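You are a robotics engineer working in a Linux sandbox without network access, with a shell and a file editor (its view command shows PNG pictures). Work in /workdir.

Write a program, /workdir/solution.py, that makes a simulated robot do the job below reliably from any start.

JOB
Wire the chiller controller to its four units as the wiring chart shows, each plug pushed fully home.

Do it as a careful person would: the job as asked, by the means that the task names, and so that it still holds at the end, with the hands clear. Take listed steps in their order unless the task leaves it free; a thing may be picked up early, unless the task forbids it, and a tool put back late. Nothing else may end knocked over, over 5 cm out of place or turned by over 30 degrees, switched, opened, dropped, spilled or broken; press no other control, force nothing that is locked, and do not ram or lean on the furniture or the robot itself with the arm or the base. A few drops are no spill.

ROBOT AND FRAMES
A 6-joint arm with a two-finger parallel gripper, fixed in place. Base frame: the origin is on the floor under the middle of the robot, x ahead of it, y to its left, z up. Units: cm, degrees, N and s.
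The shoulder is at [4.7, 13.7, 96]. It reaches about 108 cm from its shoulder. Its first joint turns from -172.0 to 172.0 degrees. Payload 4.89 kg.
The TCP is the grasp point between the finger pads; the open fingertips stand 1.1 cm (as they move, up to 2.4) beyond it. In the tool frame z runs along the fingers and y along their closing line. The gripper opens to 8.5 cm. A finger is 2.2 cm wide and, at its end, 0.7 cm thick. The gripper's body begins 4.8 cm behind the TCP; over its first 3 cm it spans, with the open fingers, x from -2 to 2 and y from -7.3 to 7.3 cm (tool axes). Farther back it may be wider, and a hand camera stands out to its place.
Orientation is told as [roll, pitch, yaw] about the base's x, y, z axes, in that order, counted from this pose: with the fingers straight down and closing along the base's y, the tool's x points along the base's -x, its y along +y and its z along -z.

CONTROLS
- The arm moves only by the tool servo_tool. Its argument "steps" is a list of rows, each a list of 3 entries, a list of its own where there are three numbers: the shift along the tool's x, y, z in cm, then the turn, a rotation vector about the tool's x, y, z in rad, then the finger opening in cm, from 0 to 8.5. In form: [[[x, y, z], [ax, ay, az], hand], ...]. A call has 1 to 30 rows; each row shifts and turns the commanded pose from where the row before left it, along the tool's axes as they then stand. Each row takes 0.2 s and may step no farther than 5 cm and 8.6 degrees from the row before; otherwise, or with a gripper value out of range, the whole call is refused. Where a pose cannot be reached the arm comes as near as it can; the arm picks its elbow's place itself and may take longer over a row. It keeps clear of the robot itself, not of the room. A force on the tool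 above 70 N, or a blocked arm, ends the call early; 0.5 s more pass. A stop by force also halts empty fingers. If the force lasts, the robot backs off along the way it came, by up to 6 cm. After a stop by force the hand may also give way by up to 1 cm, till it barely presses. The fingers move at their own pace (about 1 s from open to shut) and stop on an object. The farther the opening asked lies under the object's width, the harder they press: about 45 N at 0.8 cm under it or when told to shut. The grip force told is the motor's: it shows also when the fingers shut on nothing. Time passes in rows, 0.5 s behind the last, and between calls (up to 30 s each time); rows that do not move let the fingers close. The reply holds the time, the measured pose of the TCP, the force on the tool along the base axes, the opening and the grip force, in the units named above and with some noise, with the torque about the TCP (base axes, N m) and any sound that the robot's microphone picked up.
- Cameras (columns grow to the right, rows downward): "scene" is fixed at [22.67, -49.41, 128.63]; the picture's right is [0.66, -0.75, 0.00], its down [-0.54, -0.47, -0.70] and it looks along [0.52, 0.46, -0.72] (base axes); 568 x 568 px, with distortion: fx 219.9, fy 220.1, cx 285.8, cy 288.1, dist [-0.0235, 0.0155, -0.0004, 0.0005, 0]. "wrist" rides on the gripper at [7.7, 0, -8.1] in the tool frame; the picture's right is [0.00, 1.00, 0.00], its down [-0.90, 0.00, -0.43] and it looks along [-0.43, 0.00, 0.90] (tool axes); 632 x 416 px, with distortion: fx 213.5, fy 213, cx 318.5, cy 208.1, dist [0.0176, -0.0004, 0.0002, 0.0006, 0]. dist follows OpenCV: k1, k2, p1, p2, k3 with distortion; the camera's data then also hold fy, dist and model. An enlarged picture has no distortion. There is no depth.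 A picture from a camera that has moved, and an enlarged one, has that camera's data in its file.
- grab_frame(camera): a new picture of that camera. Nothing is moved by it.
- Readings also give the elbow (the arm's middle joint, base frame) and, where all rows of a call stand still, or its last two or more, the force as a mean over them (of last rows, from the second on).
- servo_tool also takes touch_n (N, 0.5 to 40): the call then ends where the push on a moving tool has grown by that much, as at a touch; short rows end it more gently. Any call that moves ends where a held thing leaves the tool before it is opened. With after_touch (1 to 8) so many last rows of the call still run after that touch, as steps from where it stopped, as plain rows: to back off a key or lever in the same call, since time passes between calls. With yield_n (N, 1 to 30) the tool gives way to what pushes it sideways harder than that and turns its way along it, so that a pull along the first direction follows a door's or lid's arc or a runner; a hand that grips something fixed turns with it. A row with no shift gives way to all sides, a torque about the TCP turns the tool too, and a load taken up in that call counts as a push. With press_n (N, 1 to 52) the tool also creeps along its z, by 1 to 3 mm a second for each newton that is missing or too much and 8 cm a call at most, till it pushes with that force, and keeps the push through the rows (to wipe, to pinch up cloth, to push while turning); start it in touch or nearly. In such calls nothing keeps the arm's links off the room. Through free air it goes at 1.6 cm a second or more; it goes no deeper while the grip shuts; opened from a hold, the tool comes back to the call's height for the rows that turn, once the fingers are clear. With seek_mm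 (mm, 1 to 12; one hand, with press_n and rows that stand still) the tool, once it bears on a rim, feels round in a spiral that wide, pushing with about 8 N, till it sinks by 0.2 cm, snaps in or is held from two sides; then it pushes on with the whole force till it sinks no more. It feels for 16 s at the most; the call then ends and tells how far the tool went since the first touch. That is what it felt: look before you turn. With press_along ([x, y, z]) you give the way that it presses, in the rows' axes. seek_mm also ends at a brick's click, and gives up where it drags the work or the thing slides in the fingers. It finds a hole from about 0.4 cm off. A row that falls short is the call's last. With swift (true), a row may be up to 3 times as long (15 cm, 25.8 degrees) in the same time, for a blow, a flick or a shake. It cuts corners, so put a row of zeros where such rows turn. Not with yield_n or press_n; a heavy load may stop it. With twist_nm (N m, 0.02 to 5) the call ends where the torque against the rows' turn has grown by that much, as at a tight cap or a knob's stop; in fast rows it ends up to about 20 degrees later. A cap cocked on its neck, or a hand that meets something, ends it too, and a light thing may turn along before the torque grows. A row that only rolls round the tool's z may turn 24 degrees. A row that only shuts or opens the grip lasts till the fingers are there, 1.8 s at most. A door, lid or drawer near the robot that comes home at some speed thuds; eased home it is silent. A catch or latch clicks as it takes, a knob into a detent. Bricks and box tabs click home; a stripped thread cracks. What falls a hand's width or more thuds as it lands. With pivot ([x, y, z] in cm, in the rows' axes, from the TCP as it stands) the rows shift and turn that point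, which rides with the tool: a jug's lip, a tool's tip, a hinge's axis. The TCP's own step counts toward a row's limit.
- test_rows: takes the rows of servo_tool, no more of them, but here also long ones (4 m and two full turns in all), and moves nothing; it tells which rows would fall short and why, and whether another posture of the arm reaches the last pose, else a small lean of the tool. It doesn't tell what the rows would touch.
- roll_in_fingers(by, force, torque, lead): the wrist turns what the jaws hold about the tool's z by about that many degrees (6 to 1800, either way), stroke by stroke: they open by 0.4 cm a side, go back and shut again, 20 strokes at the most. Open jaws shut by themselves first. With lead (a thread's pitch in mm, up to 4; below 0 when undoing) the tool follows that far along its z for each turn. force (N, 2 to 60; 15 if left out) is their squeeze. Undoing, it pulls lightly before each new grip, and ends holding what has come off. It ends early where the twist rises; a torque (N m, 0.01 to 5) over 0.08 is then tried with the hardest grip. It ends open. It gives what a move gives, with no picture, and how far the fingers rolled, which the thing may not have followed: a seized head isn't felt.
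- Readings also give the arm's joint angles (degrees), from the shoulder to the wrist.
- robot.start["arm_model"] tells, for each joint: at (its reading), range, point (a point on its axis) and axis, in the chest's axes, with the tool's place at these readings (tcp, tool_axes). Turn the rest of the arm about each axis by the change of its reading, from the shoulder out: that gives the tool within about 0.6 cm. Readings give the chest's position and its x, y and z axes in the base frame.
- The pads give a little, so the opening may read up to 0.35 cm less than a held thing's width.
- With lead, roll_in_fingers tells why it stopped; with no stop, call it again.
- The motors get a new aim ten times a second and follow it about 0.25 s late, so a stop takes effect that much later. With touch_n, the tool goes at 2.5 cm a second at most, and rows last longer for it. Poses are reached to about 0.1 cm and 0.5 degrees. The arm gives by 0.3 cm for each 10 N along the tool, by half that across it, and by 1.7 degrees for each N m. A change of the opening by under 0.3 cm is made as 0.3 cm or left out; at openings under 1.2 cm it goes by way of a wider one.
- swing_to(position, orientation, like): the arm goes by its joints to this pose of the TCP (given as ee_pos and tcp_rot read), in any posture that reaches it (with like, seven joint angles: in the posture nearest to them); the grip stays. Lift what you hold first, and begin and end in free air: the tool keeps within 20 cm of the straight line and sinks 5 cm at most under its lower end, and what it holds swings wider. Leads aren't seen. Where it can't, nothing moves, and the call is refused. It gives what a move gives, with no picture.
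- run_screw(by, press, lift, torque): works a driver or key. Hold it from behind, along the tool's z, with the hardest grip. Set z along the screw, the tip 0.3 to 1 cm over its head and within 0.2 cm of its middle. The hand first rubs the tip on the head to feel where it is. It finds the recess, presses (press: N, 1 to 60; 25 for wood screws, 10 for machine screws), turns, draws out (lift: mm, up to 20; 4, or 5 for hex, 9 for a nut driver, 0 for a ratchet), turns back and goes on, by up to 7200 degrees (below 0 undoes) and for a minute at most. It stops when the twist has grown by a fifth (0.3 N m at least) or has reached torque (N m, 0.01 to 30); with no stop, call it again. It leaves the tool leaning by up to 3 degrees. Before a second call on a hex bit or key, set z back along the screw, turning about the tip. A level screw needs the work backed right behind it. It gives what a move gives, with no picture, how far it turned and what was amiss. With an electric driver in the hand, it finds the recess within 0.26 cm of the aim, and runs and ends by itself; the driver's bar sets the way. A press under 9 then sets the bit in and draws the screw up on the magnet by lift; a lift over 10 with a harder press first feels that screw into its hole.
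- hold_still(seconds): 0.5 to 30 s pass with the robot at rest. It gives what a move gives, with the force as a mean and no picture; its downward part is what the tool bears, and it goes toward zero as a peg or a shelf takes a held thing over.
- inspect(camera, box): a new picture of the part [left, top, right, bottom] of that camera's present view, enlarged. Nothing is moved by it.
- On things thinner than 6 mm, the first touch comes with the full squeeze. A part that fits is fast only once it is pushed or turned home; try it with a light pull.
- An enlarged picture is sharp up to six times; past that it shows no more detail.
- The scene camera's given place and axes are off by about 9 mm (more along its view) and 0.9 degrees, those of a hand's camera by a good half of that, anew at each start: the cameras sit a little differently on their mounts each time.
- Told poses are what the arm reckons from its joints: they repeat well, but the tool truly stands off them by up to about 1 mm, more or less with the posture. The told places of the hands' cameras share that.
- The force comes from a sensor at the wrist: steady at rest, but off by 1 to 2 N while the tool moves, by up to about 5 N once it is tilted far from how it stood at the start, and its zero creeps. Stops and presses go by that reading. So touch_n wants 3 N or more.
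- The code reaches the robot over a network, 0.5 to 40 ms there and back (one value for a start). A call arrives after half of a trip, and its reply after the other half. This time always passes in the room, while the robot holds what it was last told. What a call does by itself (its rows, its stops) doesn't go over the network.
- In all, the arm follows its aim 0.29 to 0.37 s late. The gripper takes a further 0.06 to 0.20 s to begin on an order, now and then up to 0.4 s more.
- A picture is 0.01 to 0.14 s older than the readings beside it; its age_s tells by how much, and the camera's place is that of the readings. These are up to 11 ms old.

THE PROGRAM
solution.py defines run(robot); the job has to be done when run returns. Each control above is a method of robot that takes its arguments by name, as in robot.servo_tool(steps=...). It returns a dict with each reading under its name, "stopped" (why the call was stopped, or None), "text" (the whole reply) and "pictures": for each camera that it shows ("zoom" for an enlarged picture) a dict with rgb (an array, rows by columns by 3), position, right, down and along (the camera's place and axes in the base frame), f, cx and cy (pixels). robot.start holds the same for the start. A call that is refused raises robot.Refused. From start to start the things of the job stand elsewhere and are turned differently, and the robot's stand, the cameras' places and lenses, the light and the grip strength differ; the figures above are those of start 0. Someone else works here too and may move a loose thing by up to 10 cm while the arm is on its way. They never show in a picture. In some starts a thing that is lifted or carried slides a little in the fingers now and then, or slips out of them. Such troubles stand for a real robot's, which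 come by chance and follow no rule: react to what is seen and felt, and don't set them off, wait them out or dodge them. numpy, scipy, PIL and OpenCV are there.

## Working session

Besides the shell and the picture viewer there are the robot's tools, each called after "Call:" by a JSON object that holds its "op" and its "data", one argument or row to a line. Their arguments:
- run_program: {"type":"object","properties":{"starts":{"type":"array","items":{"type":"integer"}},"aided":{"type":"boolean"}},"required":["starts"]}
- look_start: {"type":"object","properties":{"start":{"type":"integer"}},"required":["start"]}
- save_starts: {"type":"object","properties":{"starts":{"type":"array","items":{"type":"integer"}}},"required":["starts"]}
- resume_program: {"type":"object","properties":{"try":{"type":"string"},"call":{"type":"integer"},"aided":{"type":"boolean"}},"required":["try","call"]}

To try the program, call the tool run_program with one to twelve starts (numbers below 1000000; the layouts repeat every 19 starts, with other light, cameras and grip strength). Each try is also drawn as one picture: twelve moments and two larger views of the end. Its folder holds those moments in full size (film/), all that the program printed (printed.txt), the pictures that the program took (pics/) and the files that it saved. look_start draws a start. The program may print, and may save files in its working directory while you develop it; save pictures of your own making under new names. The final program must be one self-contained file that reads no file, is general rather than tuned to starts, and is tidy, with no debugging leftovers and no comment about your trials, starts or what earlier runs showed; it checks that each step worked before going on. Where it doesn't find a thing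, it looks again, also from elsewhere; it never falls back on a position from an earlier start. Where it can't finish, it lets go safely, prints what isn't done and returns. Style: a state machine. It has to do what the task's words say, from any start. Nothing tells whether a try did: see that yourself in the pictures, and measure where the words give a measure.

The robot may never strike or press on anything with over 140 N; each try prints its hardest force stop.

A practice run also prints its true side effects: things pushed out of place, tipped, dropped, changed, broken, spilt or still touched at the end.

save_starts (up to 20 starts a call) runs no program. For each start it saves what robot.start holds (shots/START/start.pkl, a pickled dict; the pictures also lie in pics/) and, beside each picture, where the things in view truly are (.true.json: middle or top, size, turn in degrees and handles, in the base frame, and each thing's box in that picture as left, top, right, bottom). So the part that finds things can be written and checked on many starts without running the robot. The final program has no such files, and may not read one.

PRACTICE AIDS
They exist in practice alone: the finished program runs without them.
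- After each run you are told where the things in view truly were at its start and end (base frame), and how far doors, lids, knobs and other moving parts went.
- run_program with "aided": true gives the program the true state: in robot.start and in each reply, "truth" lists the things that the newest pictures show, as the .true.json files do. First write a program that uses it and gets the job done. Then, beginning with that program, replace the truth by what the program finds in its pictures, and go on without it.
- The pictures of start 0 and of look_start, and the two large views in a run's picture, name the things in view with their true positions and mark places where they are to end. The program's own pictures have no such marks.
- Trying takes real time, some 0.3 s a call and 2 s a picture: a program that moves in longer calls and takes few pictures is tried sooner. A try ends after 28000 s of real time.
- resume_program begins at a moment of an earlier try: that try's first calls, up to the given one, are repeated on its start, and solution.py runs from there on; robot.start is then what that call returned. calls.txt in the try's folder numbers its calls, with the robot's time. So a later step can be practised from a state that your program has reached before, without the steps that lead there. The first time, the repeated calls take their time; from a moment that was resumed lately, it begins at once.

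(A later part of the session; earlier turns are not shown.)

```bash
cd /workdir && cat src/d_equipment.py src/e_chart.py src/f_plugs.py
```

```text
def bearing_of_leads(view):
    """The direction from the robot in which things of the leads' colours lie."""
    angles = []
    for mask in view.masks.values():
        thin = mask - cv2.morphologyEx(mask, cv2.MORPH_OPEN, disc(9))
        pixels = np.argwhere(thin > 0)[:, ::-1].astype(float)
        if len(pixels):
            points = view.meet(pixels, 2, ROUGH_BENCH_HEIGHT)
            distance = np.hypot(points[:, 0], points[:, 1])
            angles += [[bearing(point) for point in points[(distance > 35) & (distance < REACH)]]]
    medians = [np.median(group) for group in angles if len(group) > 5]
    return float(np.median(medians)) if medians else None


def dark_boxes(view):
    """Guesses (middle of the port row, yaw) for dark things of the controller's size."""
    step = 0.4
    level = ROUGH_BENCH_HEIGHT + CONTROLLER_SIZE[2] / 2
    grid = plane_grid(np.array([0.0, 0.0, level]), AHEAD, LEFT, REACH, REACH, step)
    grey = view.sample(view.grey[:FINGER_ROW], grid, outside=np.nan)
    guesses = []
    for share in (0.55, 0.7, 0.42):
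        dark = cv2.morphologyEx((grey < share * np.nanmedian(grey)).astype(np.uint8), cv2.MORPH_CLOSE, disc(3))
        dark = cv2.morphologyEx(dark, cv2.MORPH_OPEN, disc(5 / step))
        for outline in cv2.findContours(dark, cv2.RETR_EXTERNAL, cv2.CHAIN_APPROX_SIMPLE)[0]:
            (column, row), sides, angle = cv2.minAreaRect(outline)
            middle = grid[int(row), int(column)]
            yaw = angle if sides[0] < sides[1] else angle + 90
            yaw += 180 * (abs(wrapped(yaw - bearing(middle))) > 90)
            fits = 16 < max(sides) * step < 30 and 6 < min(sides) * step < 22 and np.hypot(*middle[:2]) > 40
            port_row = middle + turned(yaw) @ [-CONTROLLER_SIZE[0] / 2, 0, SOCKET_HEIGHT - CONTROLLER_SIZE[2] / 2]
            if fits and all(np.linalg.norm(port_row - other) > 6 for other, _ in guesses):
                guesses.append((port_row, wrapped(yaw)))
    return guesses


def socket_marks(view, middle, ringed, half_width, half_height, yaw=0.0, step=0.03):
    """(likeness, pixel) of what looks like a socket on the upright plane through middle, best first.

    A port is a bright ring on a dark face, a unit's socket a dark hole in a light one."""
    rim = round(0.55 / step)
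    radius = np.hypot(*np.mgrid[-rim:rim + 1, -rim:rim + 1]) * step
    pattern = np.exp(-((radius - 0.37) / 0.06) ** 2) if ringed else 1 / (1 + np.exp((0.33 - radius) / 0.025))
    across = -turned(yaw)[:, 1]
    grid = plane_grid(middle, across, -UP, half_width + 0.55, half_height + 0.55, step)
    face = view.sample(view.grey, grid)
    score = cv2.matchTemplate(face, pattern.astype(np.float32), cv2.TM_CCOEFF_NORMED)
    contrast = cv2.matchTemplate(face, (pattern - pattern.mean()).astype(np.float32), cv2.TM_CCORR)
    peaks = (score == cv2.dilate(score, disc(rim * 2))) & (score > 0.55) & (contrast > 8 * pattern.var() * pattern.size)
    marks = []
    for row, column in np.argwhere(peaks[1:-1, 1:-1]) + 1:
        down, right = ((a - c) / (2 * (a - 2 * b + c) - 1e-9)
                       for a, b, c in (score[row - 1:row + 2, column], score[row, column - 1:column + 2]))
        point = grid[row + rim, column + rim] + step * (right * across - down * UP)
        if view.shows(point, 6):
            marks.append((float(score[row, column]), view.project(point)))
    return sorted(marks, key=lambda mark: -mark[0])


def ports_about(middle, yaw):
    return middle + np.outer((1.5 - np.arange(4)) * PORT_PITCH, turned(yaw)[:, 1])


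def find_port_row(view, middle, yaw):
    """The middle and yaw of four evenly spaced ports near a guess, or None."""
    marks = socket_marks(view, middle, True, 15.0, 7.0, yaw, step=0.05)[:14]
    best = None
    for four in itertools.combinations(sorted(marks, key=lambda mark: -mark[1][0]), 4):
        pixels = np.array([pixel for _, pixel in four])
        gaps = np.diff(pixels, axis=0)
        length = np.linalg.norm(gaps.mean(axis=0))
        wanted = PORT_PITCH * view.focal[0] / np.linalg.norm(middle - view.eye)
        if np.abs(gaps - gaps.mean(axis=0)).max() > 0.15 * length or not 0.7 < length / wanted < 1.3:
            continue
        fit = least_squares(lambda x: (view.project(ports_about(x[:3], x[3])) - pixels).ravel(), [*middle, yaw])
        likeness = sum(score for score, _ in four)
        if np.abs(fit.fun).max() < 1.5 and (best is None or likeness > best[0]):
            best = likeness, fit.x[:3], fit.x[3]
    return best and best[1:]


def adjust(arm, sightings, sockets):
    """Fit the camera's mount and the sockets (ports first) to sightings (picture, socket, pixel)."""
    def misses(x):
        points = x[6:].reshape(-1, 3)
        seen = [View(picture, arm.origin, arm.frame, x[:6]).project(points[index]) - pixel
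                for picture, index, pixel in sightings]
        steps = np.diff(points[:4], axis=0)
        return np.concatenate([np.ravel(seen) / 0.5, x[:3] / 0.6, x[3:6] / 0.015,
                               (steps - steps.mean(axis=0)).ravel() / 0.01, steps[:, 2] / 0.005,
                               (np.linalg.norm(steps, axis=1) - PORT_PITCH) / 0.004,
                               (points[4:, 2] - points[0, 2]) / 0.05])

    fit = least_squares(misses, np.concatenate([arm.mount, np.ravel(sockets)]), loss="soft_l1", f_scale=2.0)
    typical_miss = 0.5 * np.median(np.abs(fit.fun[:2 * len(sightings)]))
    return fit.x[:6], fit.x[6:].reshape(-1, 3), typical_miss


def ink_of(patch, bright=False):
    """The print in a patch as values from 0 to 1, cut to its extent; None if there is none."""
    patch = patch if bright else -patch
    ground, full = np.percentile(patch, [30, 99])
    if full - ground < 25:
        return None
    ink = np.clip((patch - ground) / (full - ground), 0, 1)
    count, labels, boxes, _ = cv2.connectedComponentsWithStats((ink > 0.5).astype(np.uint8))
    inside = [label for label, (x, y, w, h, area) in enumerate(boxes)
              if label and area > 20 and min(x, y) > 0 and x + w < ink.shape[1] and y + h < ink.shape[0]]
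    if not inside:
        return None
    kept = np.isin(labels, inside).astype(np.uint8)
    return cropped(ink * cv2.dilate(kept, disc(5)))


def cropped(ink):
    x, y, w, h = cv2.boundingRect((ink > 0.5).astype(np.uint8))
    return ink[y:y + h, x:x + w]


def in_one_line(ink):
    """The lines of a label set one after the other, as the chart prints them."""
    printed = np.flatnonzero(ink.max(axis=1) > 0.5)
    words = []
    for rows in np.split(printed, np.flatnonzero(np.diff(printed) > 1) + 1):
        word = cropped(ink[rows[0]:rows[-1] + 1])
        width = max(1, round(40 * word.shape[1] / word.shape[0]))
        words += [cv2.resize(word, (width, 40)), np.zeros((40, 11), word.dtype)]
    return np.hstack(words[:-1])


def pair_up(wanted, offered, size):
    """For each wanted print the index of the offered one that reads the same, or None if in doubt."""
    def shape(ink):
        small = cv2.GaussianBlur(cv2.resize(ink, size, interpolation=cv2.INTER_AREA), (0, 0), 1.2).ravel()
        return (small - small.mean()) / (small.std() * np.sqrt(small.size) + 1e-9)

    if any(ink is None for ink in [*wanted, *offered]):
        return None
    likeness = np.array([[shape(a) @ shape(b) for b in offered] for a in wanted])
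    rows, columns = linear_sum_assignment(-likeness)
    totals = sorted(likeness[rows, order].sum() for order in itertools.permutations(columns))
    return list(columns) if likeness[rows, columns].min() > 0.45 and totals[-1] - totals[-2] > 0.25 else None


def print_over_socket(view, socket, is_port):
    """The number over a port or the name over a unit's socket."""
    middle, half_width, half_height = (2.1, 1.6, 1.45) if is_port else (2.65, 3.5, 2.0)
    face = view.sample(view.grey, plane_grid(socket + middle * UP, -LEFT, -UP, half_width, half_height, 0.03))
    ink = ink_of(face, bright=is_port)
    return ink if ink is None or is_port else in_one_line(ink)


def chart_rows(view):
    """(colour, port number's print, unit name's print) for each of the chart's rows, or None."""
    bars = []
    for colour, mask in view.masks.items():
        count, labels, boxes, _ = cv2.connectedComponentsWithStats(mask.astype(np.uint8))
        found = []
        for label in np.flatnonzero(boxes[1:, 2] > 60) + 1:
            pixels = np.argwhere(labels == label)[:, ::-1].astype(np.float32)
            middle = pixels.mean(axis=0)
            along = np.linalg.svd(pixels - middle, full_matrices=False)[2][0]
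            along *= -np.sign(along[0])
            runs, offsets = (pixels - middle) @ along, (pixels - middle) @ [along[1], -along[0]]
            behind_the_row = view.meet(middle, 2, 0.0)[0, 0] > 0
            if behind_the_row and np.ptp(offsets) < 0.2 * np.ptp(runs):
                found.append((np.ptp(runs), middle + np.outer([runs.min(), runs.max()], along)))
        if not found:
            return None
        bars.append((colour, max(found, key=lambda bar: bar[0])[1]))
    bars.sort(key=lambda bar: -bar[1][:, 1].mean())
    sheet = np.array([[(0.0, row), (1.0, row)] for row in range(len(bars))]).reshape(-1, 2)
    to_picture = cv2.findHomography(sheet, np.concatenate([ends for _, ends in bars]))[0]
    if to_picture is None:
        return None

    def field(left, right, top, bottom, columns):
        grid = np.dstack(np.meshgrid(np.linspace(left, right, columns), np.linspace(top, bottom, 70)))
        return sampled(view.grey, cv2.perspectiveTransform(grid, to_picture))

    return [(colour, ink_of(field(-0.235, -0.02, row - 0.58, row + 0.2, 70), bright=True),
             ink_of(field(1.015, 1.72, row - 0.54, row + 0.14, 320))) for row, (colour, _) in enumerate(bars)]


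class Plug:
    """A plug's colour and pose: the middle of its body, and axes with x towards the pin."""

    def __init__(self, colour, place, axes):
        self.colour, self.place, self.axes = colour, np.array(place, float), axes

    @property
    def yaw(self):
        return bearing(self.axes[:, 0])

    @property
    def pitch(self):
        return float(np.degrees(np.arcsin(self.axes[2, 0])))

    def at(self, points):
        return self.place + np.asarray(points) @ self.axes.T

    def is_near(self, other, distance):
        return self.colour == other.colour and np.linalg.norm(self.place - other.place) < distance

    def moved(self, place, axes):
        """This plug in the frame that the given pose is told in."""
        return Plug(self.colour, place + axes @ self.place, axes @ self.axes)

    def relative_to(self, place, axes):
        return self.moved(-axes.T @ place, axes.T)


def plug_surfaces(half):
    """Points on a plug's two convex parts: the rounded body of that half size and the cone behind it."""
    height, spin = np.linspace(-1, 1, 700), np.arange(700) * 2.39996
    ball = np.column_stack([np.sqrt(1 - height ** 2) * np.cos(spin), np.sqrt(1 - height ** 2) * np.sin(spin), height])
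    body = np.where(ball < 0, -1, 1) * (half - BODY_ROUNDING) + BODY_ROUNDING * ball
    cone = [[-half[0] - back, radius * np.cos(angle), radius * np.sin(angle)]
            for back, radius in zip((0, CONE_LENGTH), CONE_RADII) for angle in np.radians(np.arange(0, 360, 12))]
    return body, np.array(cone)


UPRIGHT_PLUG = plug_surfaces(BODY_HALF)
PLUG_ON_SIDE = plug_surfaces(BODY_HALF[[0, 2, 1]])


def plug_outline(view, plug, shape):
    """Points of the plug (in its own frame) that lie on its outline, and the picture's normals there."""
    clouds = [view.project(plug.at(surface)).astype(np.float32) for surface in shape]
    hulls = [cv2.convexHull(cloud, returnPoints=False).ravel() for cloud in clouds]
    points, normals = [], []
    for part, count in ((0, 72), (1, 24)):
        loop = np.append(hulls[part], hulls[part][0])
        pixels, surface = clouds[part][loop], shape[part][loop]
        sides = np.diff(pixels, axis=0)
        lengths = np.linalg.norm(sides, axis=1) + 1e-9
        run = np.concatenate([[0], np.cumsum(lengths)])
        for distance in (np.arange(count) + 0.5) * run[-1] / count:
            side = np.searchsorted(run, distance) - 1
            share = (distance - run[side]) / lengths[side]
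            pixel = pixels[side] + share * sides[side]
            point = surface[side] + share * (surface[side + 1] - surface[side])
            covered = cv2.pointPolygonTest(clouds[1 - part][hulls[1 - part]], tuple(map(float, pixel)), True) > -2
            on_cable = point[0] < 0.02 - BODY_HALF[0] - CONE_LENGTH and abs(point[1]) < 0.24
            if not covered and not on_cable:
                normal = np.array([sides[side][1], -sides[side][0]]) / lengths[side]
                points.append(point)
                normals.append(normal * np.sign(normal @ (pixel - pixels.mean(axis=0))))
    return np.array(points), np.array(normals)


def plug_edges(view, plug, shape, search):
    """Where the picture shows the plug's outline: (points, normals, pixels, pixels per cm, points tried)."""
    points, normals = plug_outline(view, plug, shape)
    scale = view.focal[0] / max((plug.place - view.eye) @ view.axes[:, 2], 1.0)
    if len(points) < 20:
        return np.zeros((0, 3)), np.zeros((0, 2)), np.zeros((0, 2)), scale, 20
    steps = np.arange(-search * scale - 2, search * scale + 2, 0.25)
    lines = view.project(plug.at(points))[:, None] + steps[None, :, None] * normals[:, None]
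    profiles = sampled(view.vividness[plug.colour], lines)
    falls = profiles[:, :-8] - profiles[:, 8:]
    best = falls.argmax(axis=1)
    found = (falls.max(axis=1) > 5) & (best > 0) & (best < falls.shape[1] - 1)
    return points[found], normals[found], lines[np.arange(len(best)), best + 4][found], scale, len(points)


def fit_plug(views, guess, spread, searches=(0.45, 0.25, 0.12, 0.12), shape=UPRIGHT_PLUG):
    """Fit a plug's outline to pictures: (plug, least share of the outline that one of them confirms).

    spread tells how far it may be from the guess, along and about its own axes."""
    spread = np.array(spread, float)

    def posed(x):
        return Plug(guess.colour, guess.at(x[:3]), guess.axes @ Rotation.from_rotvec(np.radians(x[3:])).as_matrix())

    def misses(x):
        return [((view.project(posed(x).at(points)) - pixels) * normals).sum(axis=1) / scale
                for view, (points, normals, pixels, scale, _) in zip(views, edges)]

    def costs(x):
        miss = np.concatenate(misses(x)) / (0.2 * search)
        return np.concatenate([np.sign(miss) * np.sqrt(np.log1p(miss ** 2)) * 0.2 * search / 0.04, x / spread])

    change = np.zeros(6)
    for search in searches:
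        edges = [plug_edges(view, posed(change), shape, search) for view in views]
        if min(len(edge[0]) for edge in edges) < 12:
            return guess, 0.0
        change = least_squares(costs, change, x_scale=spread, max_nfev=20).x
    return posed(change), min(np.sum(np.abs(miss) < max(0.06, 1.0 / scale)) / tried
                              for miss, (*_, scale, tried) in zip(misses(change), edges))


def fit_resting_plug(views, lying):
    """Like fit_plug, for a plug that the first picture shows so, but that may be propped up by cables."""
    sight = views[0].project(lying.place)
    guesses = [Plug(lying.colour, views[0].meet(sight, 2, height)[0], turned(lying.yaw, pitch))
               for height, pitch in ((0.85, 0), (1.4, -25), (1.6, 0), (2.4, -30), (2.4, 0), (3.2, 0), (4.2, 0))]
    return max((fit_plug(views, guess, RESTING_SPREAD) for guess in guesses), key=lambda fit: round(fit[1], 1))


PLUG_INSIDE = np.array([(x, y) for x in (-1.2, -0.6, 0, 0.6, 1.2) for y in (-0.55, 0, 0.55)]
                       + [(x, 0) for x in (-1.8, -2.1, -2.4, -2.7, -3.1, -3.5)] * 2)
PLUG_OUTSIDE = np.array([(x, y) for x in (-1, 0, 1) for y in (-1.4, 1.4)] + [(2.2, y) for y in (-0.5, 0, 0.5)] * 2
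                        + [(x, y) for x in (-2.3, -3.0) for y in (-0.8, 0.8)])


def shows_plug(view, plug):
    top = plane_grid(plug.at([0, 0, BODY_HALF[2]]), plug.axes[:, 0], plug.axes[:, 1], 1.2, 0.5, 0.1)
    return view.sample(view.masks[plug.colour], top).mean() > 0.4


def loose_plugs(view, seated, blocks):
    """(merit, plug) for what may be a loose plug on the bench under the camera, best first."""
    step = 0.1
    grid = plane_grid(np.array([-13.0, view.eye[1], BODY_HALF[2]]), AHEAD, LEFT, 23, 33, step)
    masks = {colour: mask.copy() for colour, mask in view.masks.items()}
    for plug in seated:
        corners = view.project(plug.at(UPRIGHT_PLUG[0] * 1.15)).astype(np.int32)
        cv2.fillConvexPoly(masks[plug.colour], cv2.convexHull(corners), 0.0)
    free = grid[..., 1] < LAYING_AREA[1][1] + 5
    for middle, _, half in blocks:
        free &= np.any(np.abs(grid - middle) > half, axis=2)
    maps = {colour: view.sample(mask, grid) * free for colour, mask in masks.items()}
    shifts = np.array(list(itertools.product(np.arange(-6, 7, 2.0), repeat=2)))
    yaws = np.arange(0, 360, 10.0)
    turns = np.array([turned(yaw)[:2, :2] for yaw in yaws])
    found = []
    for colour, own in maps.items():
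        covered = np.maximum(own, 0.6 * np.minimum(sum(maps.values()) - own, 1))
        density = cv2.GaussianBlur(own, (0, 0), 0.55 / step)
        for seed in np.argwhere((density > 0.42) & (density == cv2.dilate(density, disc(1.4 / step)))):
            def mean_over(image, pattern):
                pixels = seed[::-1] + shifts[:, None, None] + np.einsum("aij,pj->api", turns, pattern / step)
                return sampled(image, pixels.reshape(-1, len(pattern), 2)).mean(axis=1)

            score = mean_over(covered, PLUG_INSIDE) - mean_over(own, PLUG_OUTSIDE)
            shift, turn = divmod(int(score.argmax()), len(yaws))
            guess = Plug(colour, grid[tuple(seed)] + step * np.append(shifts[shift], 0), turned(yaws[turn]))
            plug, confirmed = fit_plug([view], guess, LYING_SPREAD, (0.5, 0.25))
            found.append((confirmed * min(2 * score.max(), 1), plug))
    return distinct(found)


def distinct(found):
    """Of sightings (merit, plug) of the same plug, the best one each; best first."""
    kept = []
    for merit, plug in sorted(found, key=lambda item: -item[0]):
        if not any(other.is_near(plug, 1.45) for _, other in kept):
            kept.append((merit, plug))
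    return kept
```

```bash
cd /workdir && cat src/g_grasps.py
```

```text
def block_points(x, y, z, spacing):
    ranges = [np.linspace(low, high, int(np.ceil((high - low) / spacing)) + 1) for low, high in (x, y, z)]
    return np.array(list(itertools.product(*ranges)))


@cache
def hand_points(opening):
    """Points that fill the hand and the gap between its fingers, in the tool frame."""
    def across(half):
        return -half, half

    return np.vstack([block_points(across(1.1), across(opening / 2 + 0.75), (0.5, FINGER_LENGTH), 0.6),
                      block_points(across(1.3), across(opening / 2 + 1.5), (-1.4, 0.5), 1.0),
                      block_points(across(2.0), across(opening / 2 + 3.3), (-4.8, -1.4), 1.5),
                      block_points(across(2.0), across(7.0), (-7.8, -4.8), 1.5),
                      block_points(across(4.2), across(4.2), (-20.0, -7.8), 3.0),
                      block_points((-6.7, -4.0), across(3.0), (-13.2, -9.8), 2.0),
                      block_points((5.7, 9.7), across(2.2), (-10.3, -6.3), 2.0)])


def upright_block(x, y, top):
    """An obstacle (middle, axes, half size) that stands on the bench."""
    low, high = np.array([x[0], y[0], -top]), np.array([x[1], y[1], top])
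    return (low + high) / 2, np.eye(3), (high - low) / 2


def plug_block(plug):
    """The obstacle that a plug makes, with all that is under it."""
    middle = plug.at([(PIN_LENGTH - CONE_LENGTH) / 2, 0, 0]) * [1, 1, 0]
    half_length = BODY_HALF[0] + (PIN_LENGTH + CONE_LENGTH) / 2
    return middle, turned(plug.yaw), np.array([half_length - 0.3, BODY_HALF[1], plug.place[2] + BODY_HALF[2]])


def equipment_blocks(unit_sockets):
    depth, width, height = CONTROLLER_SIZE
    blocks = [upright_block((0, depth), (-width / 2, width / 2), height), upright_block(*CHART_BLOCK)]
    depth, width, height = UNIT_SIZE
    for x, y, _ in unit_sockets:
        blocks += [upright_block((x, x + depth), (y - width / 2, y + width / 2), height),
                   upright_block((x + 2.5, x + depth), (y - 2.5, y + 2.5), UNIT_FITTING_HEIGHT)]
    return blocks


def clearance(points, blocks):
    return min(np.linalg.norm(np.maximum(np.abs((points - middle) @ axes) - half, 0), axis=1).min()
               for middle, axes, half in blocks)


def hand_clearance(place, axes, opening, blocks):
    return clearance(place + hand_points(opening) @ axes.T, blocks)


class Grasp:
    """A way to take a plug by its sides.

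    front is where along the plug the fingers end, floor how far over the bench they
    stay, and twist how far the hand is turned from the plug, which the grip then turns."""

    widths = 1.25, 1.85
    tether = 0.0

    def __init__(self, plug, front=0.9, lean=20.0, twist=0.0, floor=0.2, opening=3.2):
        self.plug, self.opening = plug, opening
        self.style = dict(front=front, lean=lean, twist=twist, floor=floor, opening=opening)
        sine, cosine = np.sin(np.radians(lean)), np.cos(np.radians(lean))
        self.aligned = Plug(plug.colour, plug.place, turned(plug.yaw + wrapped(2 * twist) / 2, plug.pitch))
        frame = self.aligned.axes @ turned(180 * (abs(twist) > 90))
        self.axes = frame @ hand_axes(0, lean)
        self.place = plug.place + frame @ [front - FINGER_LENGTH * sine - 1.1 * cosine, 0,
                                           floor + FINGER_LENGTH * cosine + 1.1 * sine - BODY_HALF[2]]
        self.place[2] += max(0.0, floor - self.fingertips()[..., 2].min())

    def fingertips(self):
        """Points of the area that the fingers' ends sweep as they shut."""
        return plane_grid(self.place + FINGER_LENGTH * self.axes[:, 2], self.axes[:, 0], self.axes[:, 1],
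                          1.2, self.opening / 2 + 0.85, 0.1)

    @property
    def yaw(self):
        return bearing(-self.axes[:, 0])


class Pinch(Grasp):
    """A way to take a lead by its cone or cable, at a spot that is tether from the plug's middle."""

    widths = 0.08, 1.2

    def __init__(self, spot, tether, **style):
        super().__init__(spot, front=1.05, floor=0.08, **style)
        self.tether = tether
        self.aligned = Plug(spot.colour, spot.place, turned(self.yaw))


def clutter_round(view, plug, cable=()):
    """A mask of the leads in a picture, without this plug and the given points of its cable."""
    outline = np.zeros(view.grey.shape, np.uint8)
    scale = view.focal[0] / np.linalg.norm(plug.place - view.eye)
    for surface in UPRIGHT_PLUG:
        cv2.fillConvexPoly(outline, cv2.convexHull(view.project(plug.at(surface)).round().astype(np.int32)), 1)
    if len(cable):
        cv2.polylines(outline, [view.project(cable).round().astype(np.int32)], False, 1, max(1, round(0.6 * scale)))
    own = view.masks[plug.colour] * cv2.dilate(outline, disc(0.45 * scale + 2))
    return sum(view.masks.values()) - own


def cable_behind(view, plug, length=16.0, step=0.5):
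    """Points of the plug's cable, from the end of its cone on."""
    own = cv2.GaussianBlur(view.masks[plug.colour], (0, 0), 0.15 * view.focal[0] / view.eye[2])
    hidden = 0.4 * (sum(view.masks.values()) - view.masks[plug.colour])
    points, heading = [plug.at([-BODY_HALF[0] - CONE_LENGTH, 0, 0])], plug.yaw + 180
    bends = np.arange(-32, 33, 2.0)
    while len(points) * step < length:
        ways = np.array([turned(heading + bend)[:, 0] for bend in bends])
        probes = points[-1] + ways[:, None] * np.linspace(0.3, 1.6, 8)[None, :, None]
        score = view.sample(np.maximum(own, hidden), probes).mean(axis=1) - 0.002 * np.abs(bends)
        if score.max() < 0.25:
            break
        heading += bends[score.argmax()]
        points.append(points[-1] + step * ways[score.argmax()])
    return np.array(points)


def share_on(view, clutter, grasp):
    """How much of the area that the fingers sweep is taken by leads."""
    return view.sample(clutter, grasp.fingertips() * [1, 1, 0] + 0.5 * UP).mean()


def is_covered(view, plug):
    top = plane_grid(plug.at([-0.2, 0, BODY_HALF[2]]), plug.axes[:, 0], plug.axes[:, 1], 1.2, 0.7, 0.1)
    return view.sample(clutter_round(view, plug), top).mean() > 0.03


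def grasps_on(view, plug, turn):
    """(cost, grasp) for the ways to take the plug's body, from behind or (turn 180) from the front."""
    clutter = clutter_round(view, plug)
    jaws = (0, 3.2), (0, 2.5), (12, 3.2), (12, 2.8), (22, 3.5)
    for lean, (twist, opening), side in itertools.product((20, 27, 33), jaws, (-1, 1)):
        style = dict(lean=lean, twist=side * twist + turn, opening=opening)
        cost = 0.03 * (lean - 20) + 0.03 * twist + 0.4 * max(3.2 - opening, 0)
        taken = share_on(view, clutter, Grasp(plug, **style))
        if taken < 0.004:
            yield cost, Grasp(plug, **style)
        elif taken < 0.15:
            yield cost + 0.6 + 4 * taken, Grasp(plug, floor=0.55, **style)


def pinches_on(view, plug, avoided):
    """(cost, pinch) for the ways to take the plug's cone or cable, best away from the avoided places."""
    cable = cable_behind(view, plug)
    clutter = clutter_round(view, plug, cable)
    for index in (0, *range(3, len(cable) - 2, 2)):
        yaw = bearing(cable[index - 2] - cable[index + 2]) if index else plug.yaw
        spot = Plug(plug.colour, np.append(cable[index, :2], BODY_HALF[2]), turned(yaw))
        tether = np.linalg.norm(spot.place - plug.place)
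        tried = sum(np.linalg.norm(spot.place - place) < 1.8 for place in avoided)
        for lean, twist in itertools.product((10, 25), (0, -20, 20, -38, 38, 180)):
            skew = abs(wrapped(2 * twist)) / 2
            pinch = Pinch(spot, tether, lean=lean, twist=twist, opening=2.2 + 0.035 * skew)
            cost = 0.06 * index + 0.015 * skew + 0.02 * lean + 0.6 * (twist == 180) + 3 * tried
            yield cost + 50 * share_on(view, clutter, pinch), pinch


def hanging_cable(first, second):
    """Roughly where a lead's cable comes to lie between two sockets."""
    span = second[1] - first[1]
    depth = 2.0 + 0.5 * np.sqrt(max(CABLE_LENGTH ** 2 - span ** 2, 0))
    along, knots = np.linspace(0, 1, 161), [0, 0.06, 0.14, 0.42, 0.5, 0.58, 0.86, 0.94, 1]
    x = np.interp(along, knots, [0, 5, 8, depth - 1, depth, depth - 1, 8, 5, 0])
    y = np.interp(along, knots, [0, 0, 0.04, 0.38, 0.5, 0.62, 0.96, 1, 1])
    return np.column_stack([-x, first[1] + span * y])


class BenchMap:
    """Where the leads lie, put together from pictures that look down on the bench."""

    STEP = 0.2

    def __init__(self, views, base):
        self.views, self.base = views, base
        self.grid = plane_grid(np.array([-18.0, 5, 0.5]), AHEAD, LEFT, 17.6, 50, self.STEP)
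        self.nearest = np.argmin([np.abs(self.grid[..., 1] - view.eye[1]) for view in views], axis=0)
        masks = [view.colour_masks(0.36, slack=18) for view in views]
        self.leads = {colour: self.drawn([mask[colour] for mask in masks]) for colour in HUE_BANDS}

    def drawn(self, masks):
        layers = [view.sample(mask, self.grid) for view, mask in zip(self.views, masks)]
        return (np.choose(self.nearest, layers) > 0.4).astype(np.uint8)

    def cells(self, points):
        """Rows and columns of the map at these points."""
        columns, rows = np.round((np.asarray(points)[..., :2] - self.grid[0, 0, :2]) / self.STEP).astype(int).T
        return np.clip(rows, 0, self.grid.shape[0] - 1), np.clip(columns, 0, self.grid.shape[1] - 1)

    def view_of(self, point):
        return min(self.views, key=lambda view: abs(view.eye[1] - point[1]))

    def cuts(self, upper, lower):
        """How often the upper lead cuts the lower one in two, as seen from above."""
        count, pieces, boxes, _ = cv2.connectedComponentsWithStats(self.leads[lower])
        large = (boxes[:, cv2.CC_STAT_AREA] * self.STEP ** 2 > 0.2) & (np.arange(count) > 0)
        near_lower = cv2.dilate(self.leads[lower], disc(3 / self.STEP))
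        bridges = cv2.dilate(self.leads[upper], disc(0.6 / self.STEP)) & near_lower
        joined = cv2.connectedComponents(self.leads[lower] | bridges)[1]
        return large.sum() - len(np.unique(joined[large[pieces]]))

    def lies_on(self, upper, lower):
        return self.cuts(upper, lower) > self.cuts(lower, upper)

    def room(self, masks, cables=()):
        """For each cell, how far it is from what the masks show and from the cables."""
        taken = sum(masks, np.zeros(self.grid.shape[:2], np.uint8))
        for cable in cables:
            taken[self.cells(cable)] = 1
        return cv2.distanceTransform((taken == 0).astype(np.uint8), cv2.DIST_L2, 5) * self.STEP

    def is_crossed(self, colour, cable):
        """Whether this lead lies where that cable is to come."""
        return np.sum(self.leads[colour] * (self.room([], [cable]) < 2.0)) * self.STEP ** 2 > 0.3

    def astray(self, places, radius=ARM_LENGTH + 3):
        """How far the places are outside the area for laying plugs, or beyond that radius from the robot."""
        low, high = np.transpose(LAYING_AREA)
        outside = np.abs(places[..., :2] - np.clip(places[..., :2], low, high)).sum(axis=-1)
        return outside + np.maximum(np.linalg.norm((places - self.base)[..., :2], axis=-1) - radius, 0)

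    def unfitness(self, plug):
        """For each cell, how bad a place for this plug it is."""
        clutter = [clutter_round(view, plug, cable_behind(view, plug, 9.0)) for view in self.views]
        room = self.room([self.drawn(clutter)])
        return 2.0 * np.maximum(2.8 - room, 0) + np.maximum(4.0 - room, 0) + 3.0 * self.astray(self.grid)

    def clear_place(self, plug, wish, partner):
        """A clear place near the wish and within the cable's reach of the partner."""
        cost = self.unfitness(plug) + 0.2 * np.linalg.norm(self.grid - wish, axis=2)
        cost += 0.7 * np.maximum(np.linalg.norm(self.grid - partner, axis=2) - SLACK_SPAN, 0)
        return np.append(self.grid[np.unravel_index(cost.argmin(), cost.shape)][:2], BODY_HALF[2])

    def course_costs(self, colour, courses, loose, coming):
        """How bad it is to lay a lead on each course: (free plug, bend, held plug).

        Its cable should miss the loose leads and the cables to come, its plugs the fitted leads too."""
        others = [other for other in HUE_BANDS if other != colour]
        cable_room = self.room([self.leads[other] for other in others if other in loose], coming)
        plug_room = self.room([self.leads[other] for other in others], coming)
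        free, bend, held = courses.transpose(1, 0, 2)
        cost = 3.0 * self.astray(free) + 0.01 * np.abs([bearing(leg) for leg in free - bend])
        for share, end in itertools.product(np.linspace(0, 1, 12), (free, held)):
            cost += 0.06 * np.maximum(5.0 - cable_room[self.cells(bend + share * (end - bend))], 0) ** 2
        for share in (0.85, 1.0, 1.08):
            cost += 0.08 * np.maximum(5.0 - plug_room[self.cells(bend + share * (free - bend))], 0) ** 2
        return cost

    def course_aside(self, colour, loose, coming, tether):
        """The best course for a lead that has to wait; its held plug may end up to tether off the course."""
        headings = np.arange(-100, 101, 10.0)
        choices = itertools.product((-29.0, -26.0), np.arange(*LAYING_AREA[1], 2.5), headings, headings)
        x, y, first, second = np.array([choice for choice in choices if abs(choice[2] - choice[3]) > 20]).T
        bend = np.column_stack([x, y, np.zeros_like(x)])
        free, held = bend + LEG_LENGTH * heading_to(first), bend + LEG_LENGTH * heading_to(second)
        courses = np.stack([free, bend, held], axis=1)
        astray = np.max([self.astray(held + side * tether * LEFT, ARM_LENGTH + 6) for side in (-1, 1)], axis=0)
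        cost = self.course_costs(colour, courses, loose, coming) + 0.01 * np.abs(second) + 3.0 * astray
        return courses[np.argmin(cost)]

    def course_to(self, colour, port, unit, loose):
        """The best course for a lead whose held plug goes to the port and whose free one waits near the unit."""
        side = np.sign(unit[1] - port[1])
        swerve, heading = np.array(list(itertools.product(np.arange(-10, 31, 5.0), np.arange(20, 101, 5.0)))).T
        held = np.tile([-BODY_HALF[0], port[1], 0.0], (len(swerve), 1))
        bend = held - LEG_LENGTH * heading_to(-side * swerve)
        courses = np.stack([bend + LEG_LENGTH * heading_to(side * heading), bend, held], axis=1)
        cost = self.course_costs(colour, courses, loose, ()) + 0.01 * np.abs(swerve - 10)
        return courses[np.argmin(cost + 0.05 * np.linalg.norm(courses[:, 0] - unit, axis=1))]

    def best_draw(self, plug, hold):
        """The shift of a hold on the plug's cable that draws the plug to a clear place."""
        unfitness, tether = self.unfitness(plug), np.linalg.norm(hold.place - plug.place)

        def cost(bend, length):
            end = hold.place - length * turned(hold.yaw + bend)[:, 0]
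            away = plug.place - end
            landing = end + away * min(tether / np.linalg.norm(away), 1)
            astray = max(end[0] + 8, 0) + max(-28 - end[0], 0) + max(3.5 - np.linalg.norm(landing - plug.place), 0)
            return unfitness[self.cells(landing)] + 3 * astray + 0.12 * length + 0.015 * abs(bend)

        bend, length = min(itertools.product(range(-90, 91, 15), range(4, 17)), key=lambda option: cost(*option))
        return -length * turned(hold.yaw + bend)[:, 0]
```

```bash
cd /workdir && sed -n 1,330p src/h_job.py
```

```text
class Socket:
    """A port of the controller or a unit's socket, and the lead that belongs in it."""

    def __init__(self, place, is_port):
        self.place, self.is_port = place, is_port
        self.colour = None
        self.filled = False
        self.further_pushes = 0

    def __str__(self):
        return f"the {self.colour} lead's plug at {'the controller' if self.is_port else 'its unit'}"

    def plug(self, gap=0.0):
        """The socket's plug, with that gap between its body and the face."""
        return Plug(self.colour, self.place - (BODY_HALF[0] + gap) * AHEAD, np.eye(3))


class Wiring:
    """The job as a state machine: each state is a method that returns the next one."""

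    def __init__(self, robot):
        self.robot = robot
        self.arm = Arm(robot)
        self.setbacks = Counter()

        # The equipment: sockets (ports first), where pictures showed them, and obstacles.
        self.sockets, self.sightings, self.blocks = [], [], []

        # The last survey, and how often it has been repeated for a missing lead.
        self.bench, self.loose, self.searches = None, [], 0

        # What has been tried: plugs that failed, spots pinched, leads drawn back and leads put down.
        self.awkward, self.pinched, self.drawn, self.shifts = [], [], set(), Counter()

        # The plug in work: its close pictures, its grasp and its pose in the tool frame while held.
        self.plug = self.views = self.grasp = self.held = None

        # Where it goes: a socket and the pose aimed at there, or a spot on the bench; and its lead's course.
        self.target = self.aimed = self.spot = self.course = None

    def run(self):
        state = self.find_controller
        try:
            while state:
                state = state()
        except (Trouble, self.robot.Refused) as trouble:
            print("Stopped:", trouble)
            self.withdraw()
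        self.report()

    def setback(self, what, allowed):
        """Count a step that didn't work, and give up if it happens too often."""
        self.setbacks[what] += 1
        if self.setbacks[what] > allowed:
            raise Trouble(what)

    def travel(self, place, axes):
        """Move the empty hand through free air."""
        if not self.arm.reach(place, axes):
            self.arm.move(self.arm.place + 4 * UP)
            self.setback("something is in the arm's way", 6)

    # Getting to know the bench.

    def find_controller(self):
        arm, scene = self.arm, self.robot.start["pictures"]["scene"]
        heading = bearing_of_leads(View(scene, white=white_of(scene)))
        heading = bearing(arm.place) if heading is None else heading
        for turn, radius in ((0, 46), (0, 58), (20, 50), (-20, 50), (-45, 50), (-20, 38), (20, 38), (45, 50)):
            self.travel(*pose_with_camera_at(turned(heading + turn) @ [radius, 0, 118], heading + turn, 26))
            for middle, yaw in dark_boxes(arm.look()):
                self.travel(*pose_facing(middle, 42, yaw, 20))
                view = arm.look(middle, 2.4)
                for slant in (0, -20, 20):
                    row = find_port_row(view, middle, yaw + slant)
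                    if row:
                        arm.set_frame(row[0] - SOCKET_HEIGHT * UP, row[1])
                        self.sockets = [Socket(place, True) for place in ports_about(SOCKET_HEIGHT * UP, 0)]
                        return self.calibrate
        raise Trouble("the controller wasn't found")

    def sight(self, view, indices):
        """Note where the picture shows these sockets."""
        for index in indices:
            socket = self.sockets[index]
            marks = socket_marks(view, socket.place, socket.is_port, 1.5, 1.5)
            if marks and marks[0][0] > 0.7:
                self.sightings.append((view.picture, index, marks[0][1]))

    def refine(self):
        """Fit the camera's mount, the sockets and the bench frame to all sightings. False if they don't do."""
        if min(Counter(index for _, index, _ in self.sightings)[index] for index in range(len(self.sockets))) < 2:
            return False
        self.arm.mount, places, miss = adjust(self.arm, self.sightings, [socket.place for socket in self.sockets])
        origin, yaw = places[:4].mean(axis=0) - SOCKET_HEIGHT * UP, bearing(places[0] - places[3]) - 90
        self.arm.set_frame(origin, yaw)
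        for socket, place in zip(self.sockets, places):
            socket.place = (place - origin) @ turned(yaw)
        return miss < 1.0

    def calibrate(self):
        middle = SOCKET_HEIGHT * UP
        self.sightings = []
        for yaw, lean, distance in ((0, 20, 27), (-35, 20, 26), (0, 42, 26), (35, 20, 26), (0, 0, 25), (0, 20, 22)):
            self.travel(*pose_facing(middle, distance, yaw, lean))
            self.sight(self.arm.look(middle, distance / 8), range(4))
            if len(self.sightings) == 4:
                self.recentre_ports()
        if self.refine():
            return self.find_units
        self.setback("the ports can't be made out", 2)
        return self.calibrate

    def recentre_ports(self):
        """Put the ports on the lines of sight of the first close picture."""
        for picture, index, pixel in self.sightings:
            self.sockets[index].place = self.arm.view(picture).meet(pixel, 0, 0.0)[0]

    def find_units(self):
        arm, again = self.arm, self.setbacks["the units weren't found"]
        self.sockets, self.sightings = self.sockets[:4], [seen for seen in self.sightings if seen[1] < 4]
        marks = []
        for side in (1, -1):
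            self.travel(*pose_with_camera_at(np.array([-28.0, side * (12 + 6 * again), 30 - 3 * again]), 0, 42))
            middle = np.array([0, side * 28, SOCKET_HEIGHT])
            view = arm.look(middle, 2.4)
            marks += [(score, view.meet(pixel, 0, 0.0)[0])
                      for score, pixel in socket_marks(view, middle, False, 17, 0.7, step=0.05)]
        likeliest = sorted(marks, key=lambda mark: -mark[0])[:4]
        places = sorted((place for _, place in likeliest), key=lambda place: -place[1])
        self.sockets += [Socket(place, False) for place in places]
        for index, socket in list(enumerate(self.sockets))[4:]:
            for yaw, lean in ((-22, 20), (0, 32), (22, 20)):
                self.travel(*pose_facing(socket.place, 24, yaw, lean))
                self.sight(arm.look(socket.place + UP, 5), [index])
        if len(places) == 4 and self.refine():
            self.blocks = equipment_blocks([socket.place for socket in self.sockets[4:]])
            return self.read_chart
        self.setback("the units weren't found", 3)
        return self.find_units

    def read_chart(self):
        arm, again = self.arm, self.setbacks["the chart can't be read"]
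        ports, units = self.sockets[:4], self.sockets[4:]
        if again:
            self.sightings = []
            for index, socket in enumerate(self.sockets):
                self.travel(*pose_facing(socket.place, 22 + again, 8 * (again - 2), 36))
                self.sightings.append((arm.look(socket.place + UP, 4.5).picture, index, None))
        prints = [print_over_socket(self.head_on_view(index), socket.place, socket.is_port)
                  for index, socket in enumerate(self.sockets)]
        self.travel(*pose_with_camera_at(np.array([-26.0 + 2 * again, 3.0 * again * (-1) ** again, 32]), 0, 45))
        rows = chart_rows(arm.look(np.array([14.0, 0, 14]), 2.2))
        numbers = rows and pair_up([row[1] for row in rows], prints[:4], (16, 24))
        names = rows and pair_up([row[2] for row in rows], prints[4:], (128, 16))
        if not (numbers and names):
            self.setback("the chart can't be read", 4)
            return self.read_chart
        for (colour, _, _), port, unit in zip(rows, numbers, names):
            ports[port].colour = units[unit].colour = colour
        arm.grip(3.2)
        return self.survey

    def head_on_view(self, index):
        views = [self.arm.view(picture) for picture, seen, _ in self.sightings if seen == index]
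        return max(views, key=lambda view: view.axes[0, 2])

    # Deciding what to do next.

    def sockets_of(self, colour):
        return [socket for socket in self.sockets if socket.colour == colour]

    def open_sockets(self, colour):
        return [socket for socket in self.sockets_of(colour) if not socket.filled]

    def seated_plugs(self):
        return [socket.plug() for socket in self.sockets if socket.filled]

    def loose_of(self, colour):
        return [plug for plug in self.loose if plug.colour == colour]

    def loose_colours(self):
        return [colour for colour in HUE_BANDS if self.loose_of(colour)]

    def others_than(self, plug):
        return [other for other in self.loose + self.seated_plugs() if not other.is_near(plug, 1.45)]

    def obstacles(self, plug):
        """The equipment and all plugs but this one."""
        return self.blocks + [plug_block(other) for other in self.others_than(plug)]

    def partner_of(self, plug):
        """Where the lead's other plug is, as far as that is known."""
        return next((other.place for other in self.others_than(plug) if other.colour == plug.colour), plug.place)

    def failures_at(self, plug):
        return sum(other.is_near(plug, 2.0) for other in self.awkward)

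    def cable_to_come(self, colour):
        return hanging_cable(*(socket.place for socket in self.sockets_of(colour)))

    def gaps_between_boxes(self):
        first, second, third, fourth = (socket.place[1] for socket in self.sockets[4:])
        edge = (CONTROLLER_SIZE[1] - UNIT_SIZE[1]) / 2
        return [(first + second) / 2, (second + edge) / 2, (third - edge) / 2, (third + fourth) / 2]

    def survey(self):
        """Look down on the bench: which plugs are in their sockets, and where do the others lie?

        While a lead's plugs are missing, look from other places, and take less certain sightings too."""
        back, outward, zoom = ((15, 0, 1.8), (7, 0, 1.6), (22, 11, 1.5))[self.searches % 3]
        views = []
        for y in sorted(self.gaps_between_boxes(), key=lambda y: -y * self.arm.place[1]):
            eye = np.array([-back, y + np.sign(y) * outward * (abs(y) > 15), 43.0])
            self.travel(*self.arm.within_reach(*pose_with_camera_at(eye, 0, -6)))
            views.append(self.arm.look(eye * [1, 1, 0], zoom))
        self.bench = BenchMap(views, self.arm.base)
        for socket in self.sockets:
            view = self.bench.view_of(socket.place)
            if socket.filled and not self.searches and not shows_plug(view, socket.plug()):
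                socket.filled = False
        found = [(merit - 0.01 * abs(plug.place[1] - view.eye[1]), plug) for view in views
                 for merit, plug in loose_plugs(view, self.seated_plugs(), self.blocks)
                 if merit > 0.45 - 0.06 * self.searches]
        self.loose = []
        for _, plug in distinct(found):
            if len(self.loose_of(plug.colour)) < len(self.open_sockets(plug.colour)):
                self.loose.append(plug)
        if self.searches < 3 and any(self.open_sockets(colour) and not self.loose_of(colour) for colour in HUE_BANDS):
            self.searches += 1
            return self.survey
        self.searches = 0
        return self.choose

    def best_plug_of(self, colour):
        def awkwardness(plug):
            return (2 * self.failures_at(plug) + 3 * is_covered(self.bench.view_of(plug.place), plug)
                    + 0.5 * self.bench.unfitness(plug)[self.bench.cells(plug.place)] + (plug.yaw / 90) ** 2)

        return min(self.loose_of(colour), key=awkwardness)

    def plan(self):
        """The order to wire the leads in, and the lead to lay aside first (or None).

        No loose lead should get under a fitted one, and a lead is only lifted once nothing lies on it."""
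        colours = self.loose_colours()
        movable = [colour for colour in colours if len(self.open_sockets(colour)) == 2 and self.shifts[colour] < 3]
        on_top = {colour: [other for other in movable if other != colour and self.bench.lies_on(other, colour)]
                  for colour in colours}
        crossed = {colour: [other for other in movable if self.bench.is_crossed(other, self.cable_to_come(colour))]
                   for colour in colours}

        def moves(order):
            """For each lead in turn, those that have to be laid aside before it, upper ones first."""
            gone, errands = [], []
            for lead in order:
                pending = [other for other in crossed[lead] + on_top[lead] if other != lead]
                pending += [upper for other in pending if other not in gone for upper in on_top[other]]
                errands.append(sorted(set(pending) - set(gone), key=lambda other: (len(on_top[other]), other)))
                gone += [*errands[-1], lead]
            return errands

        def cost(order):
            stuck = min(self.failures_at(plug) for plug in self.loose_of(order[0])) > 2
            begun = len(self.open_sockets(order[0])) == 1
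            errands = moves(order)
            return sum(map(len, errands)) + 0.01 * len(errands[0]) + (20 if stuck else -10 * begun)

        order = min(itertools.permutations(colours), key=cost)
        return order, next(iter(moves(order)[0]), None)

    def choose(self):
        """Pick the next plug and where it goes: into a socket (target) or to a place on the bench (spot).

        A lead that is loose at both ends also gets a course to be laid along."""
        self.target = self.spot = self.course = None
        if all(socket.filled for socket in self.sockets):
            return self.check
        if not self.loose:
            self.setback("a plug can't be found", 2)
            return self.survey
        order, in_the_way = self.plan()
        colour = in_the_way or order[0]
        self.plug, sockets = self.best_plug_of(colour), self.open_sockets(colour)
        if in_the_way:
            self.head_aside()
        else:
            self.target = sockets[0]
            if len(sockets) == 2:
                self.course = self.bench.course_to(colour, sockets[0].place, sockets[1].place, order)
        return self.study

    def head_aside(self, tether=0.0):
        """Give the chosen lead a course out of the others' way; it is held that far behind its plug."""
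        colour, colours = self.plug.colour, self.loose_colours()
        coming = [self.cable_to_come(other) for other in colours if other != colour]
        self.course = _, bend, end = self.bench.course_aside(colour, colours, coming, tether)
        place = end + (bend - end) * tether / LEG_LENGTH + BODY_HALF[2] * UP
        self.target, self.spot = None, Plug(colour, place, turned(bearing(end - bend)))

    # Taking a plug.

    def look_down(self, eye, point, zoom):
        """An enlarged picture of the point, from about there but clear of the equipment."""
        self.travel(*self.arm.within_reach(*pose_with_camera_at(np.array([min(eye[0], -5.0), eye[1], 31.0]), 0, 8)))
        return self.arm.look(point, zoom)

    def study(self):
        """Look closely at the chosen plug, from its side and from above, and decide how to take it."""
        plug, failures = self.plug, self.failures_at(self.plug)
        side = np.sign(-plug.axes[:, 1] @ [2.0, 0.5 * np.sign(plug.place[1]), 0]) * (-1) ** (failures // 2)
        aslant = self.look_down(plug.at([-1, 17 * side, 0]), plug.place + UP, 4.5)
        above = self.look_down(plug.at([-2.5, 0, 0]), plug.at([-5, 0, 0]), 2.6)
        lying = fit_plug([above], plug, LYING_SPREAD)[0]
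        if not shows_plug(above, lying) and not failures:
            return self.failed_at_plug("a plug doesn't lie as it seemed to")
        self.views = [above, aslant]
        plug, confirmed = fit_resting_plug(self.views, lying)
        self.plug = plug = plug if confirmed > 0.45 else lying
        backwards = abs(plug.yaw) > WRIST_TURN - 5
        if confirmed > 0.45 and failures % 2 == 0 and not is_covered(above, plug):
            self.grasp = self.best_of(grasps_on(above, plug, 180 * backwards))
            if self.grasp:
                return self.turn_round if backwards else self.pick_up
        self.grasp = self.best_of(pinches_on(above, plug, self.pinched))
        return self.pinch if self.grasp else self.failed_at_plug("the fingers don't get to a plug")

    def best_of(self, options):
```

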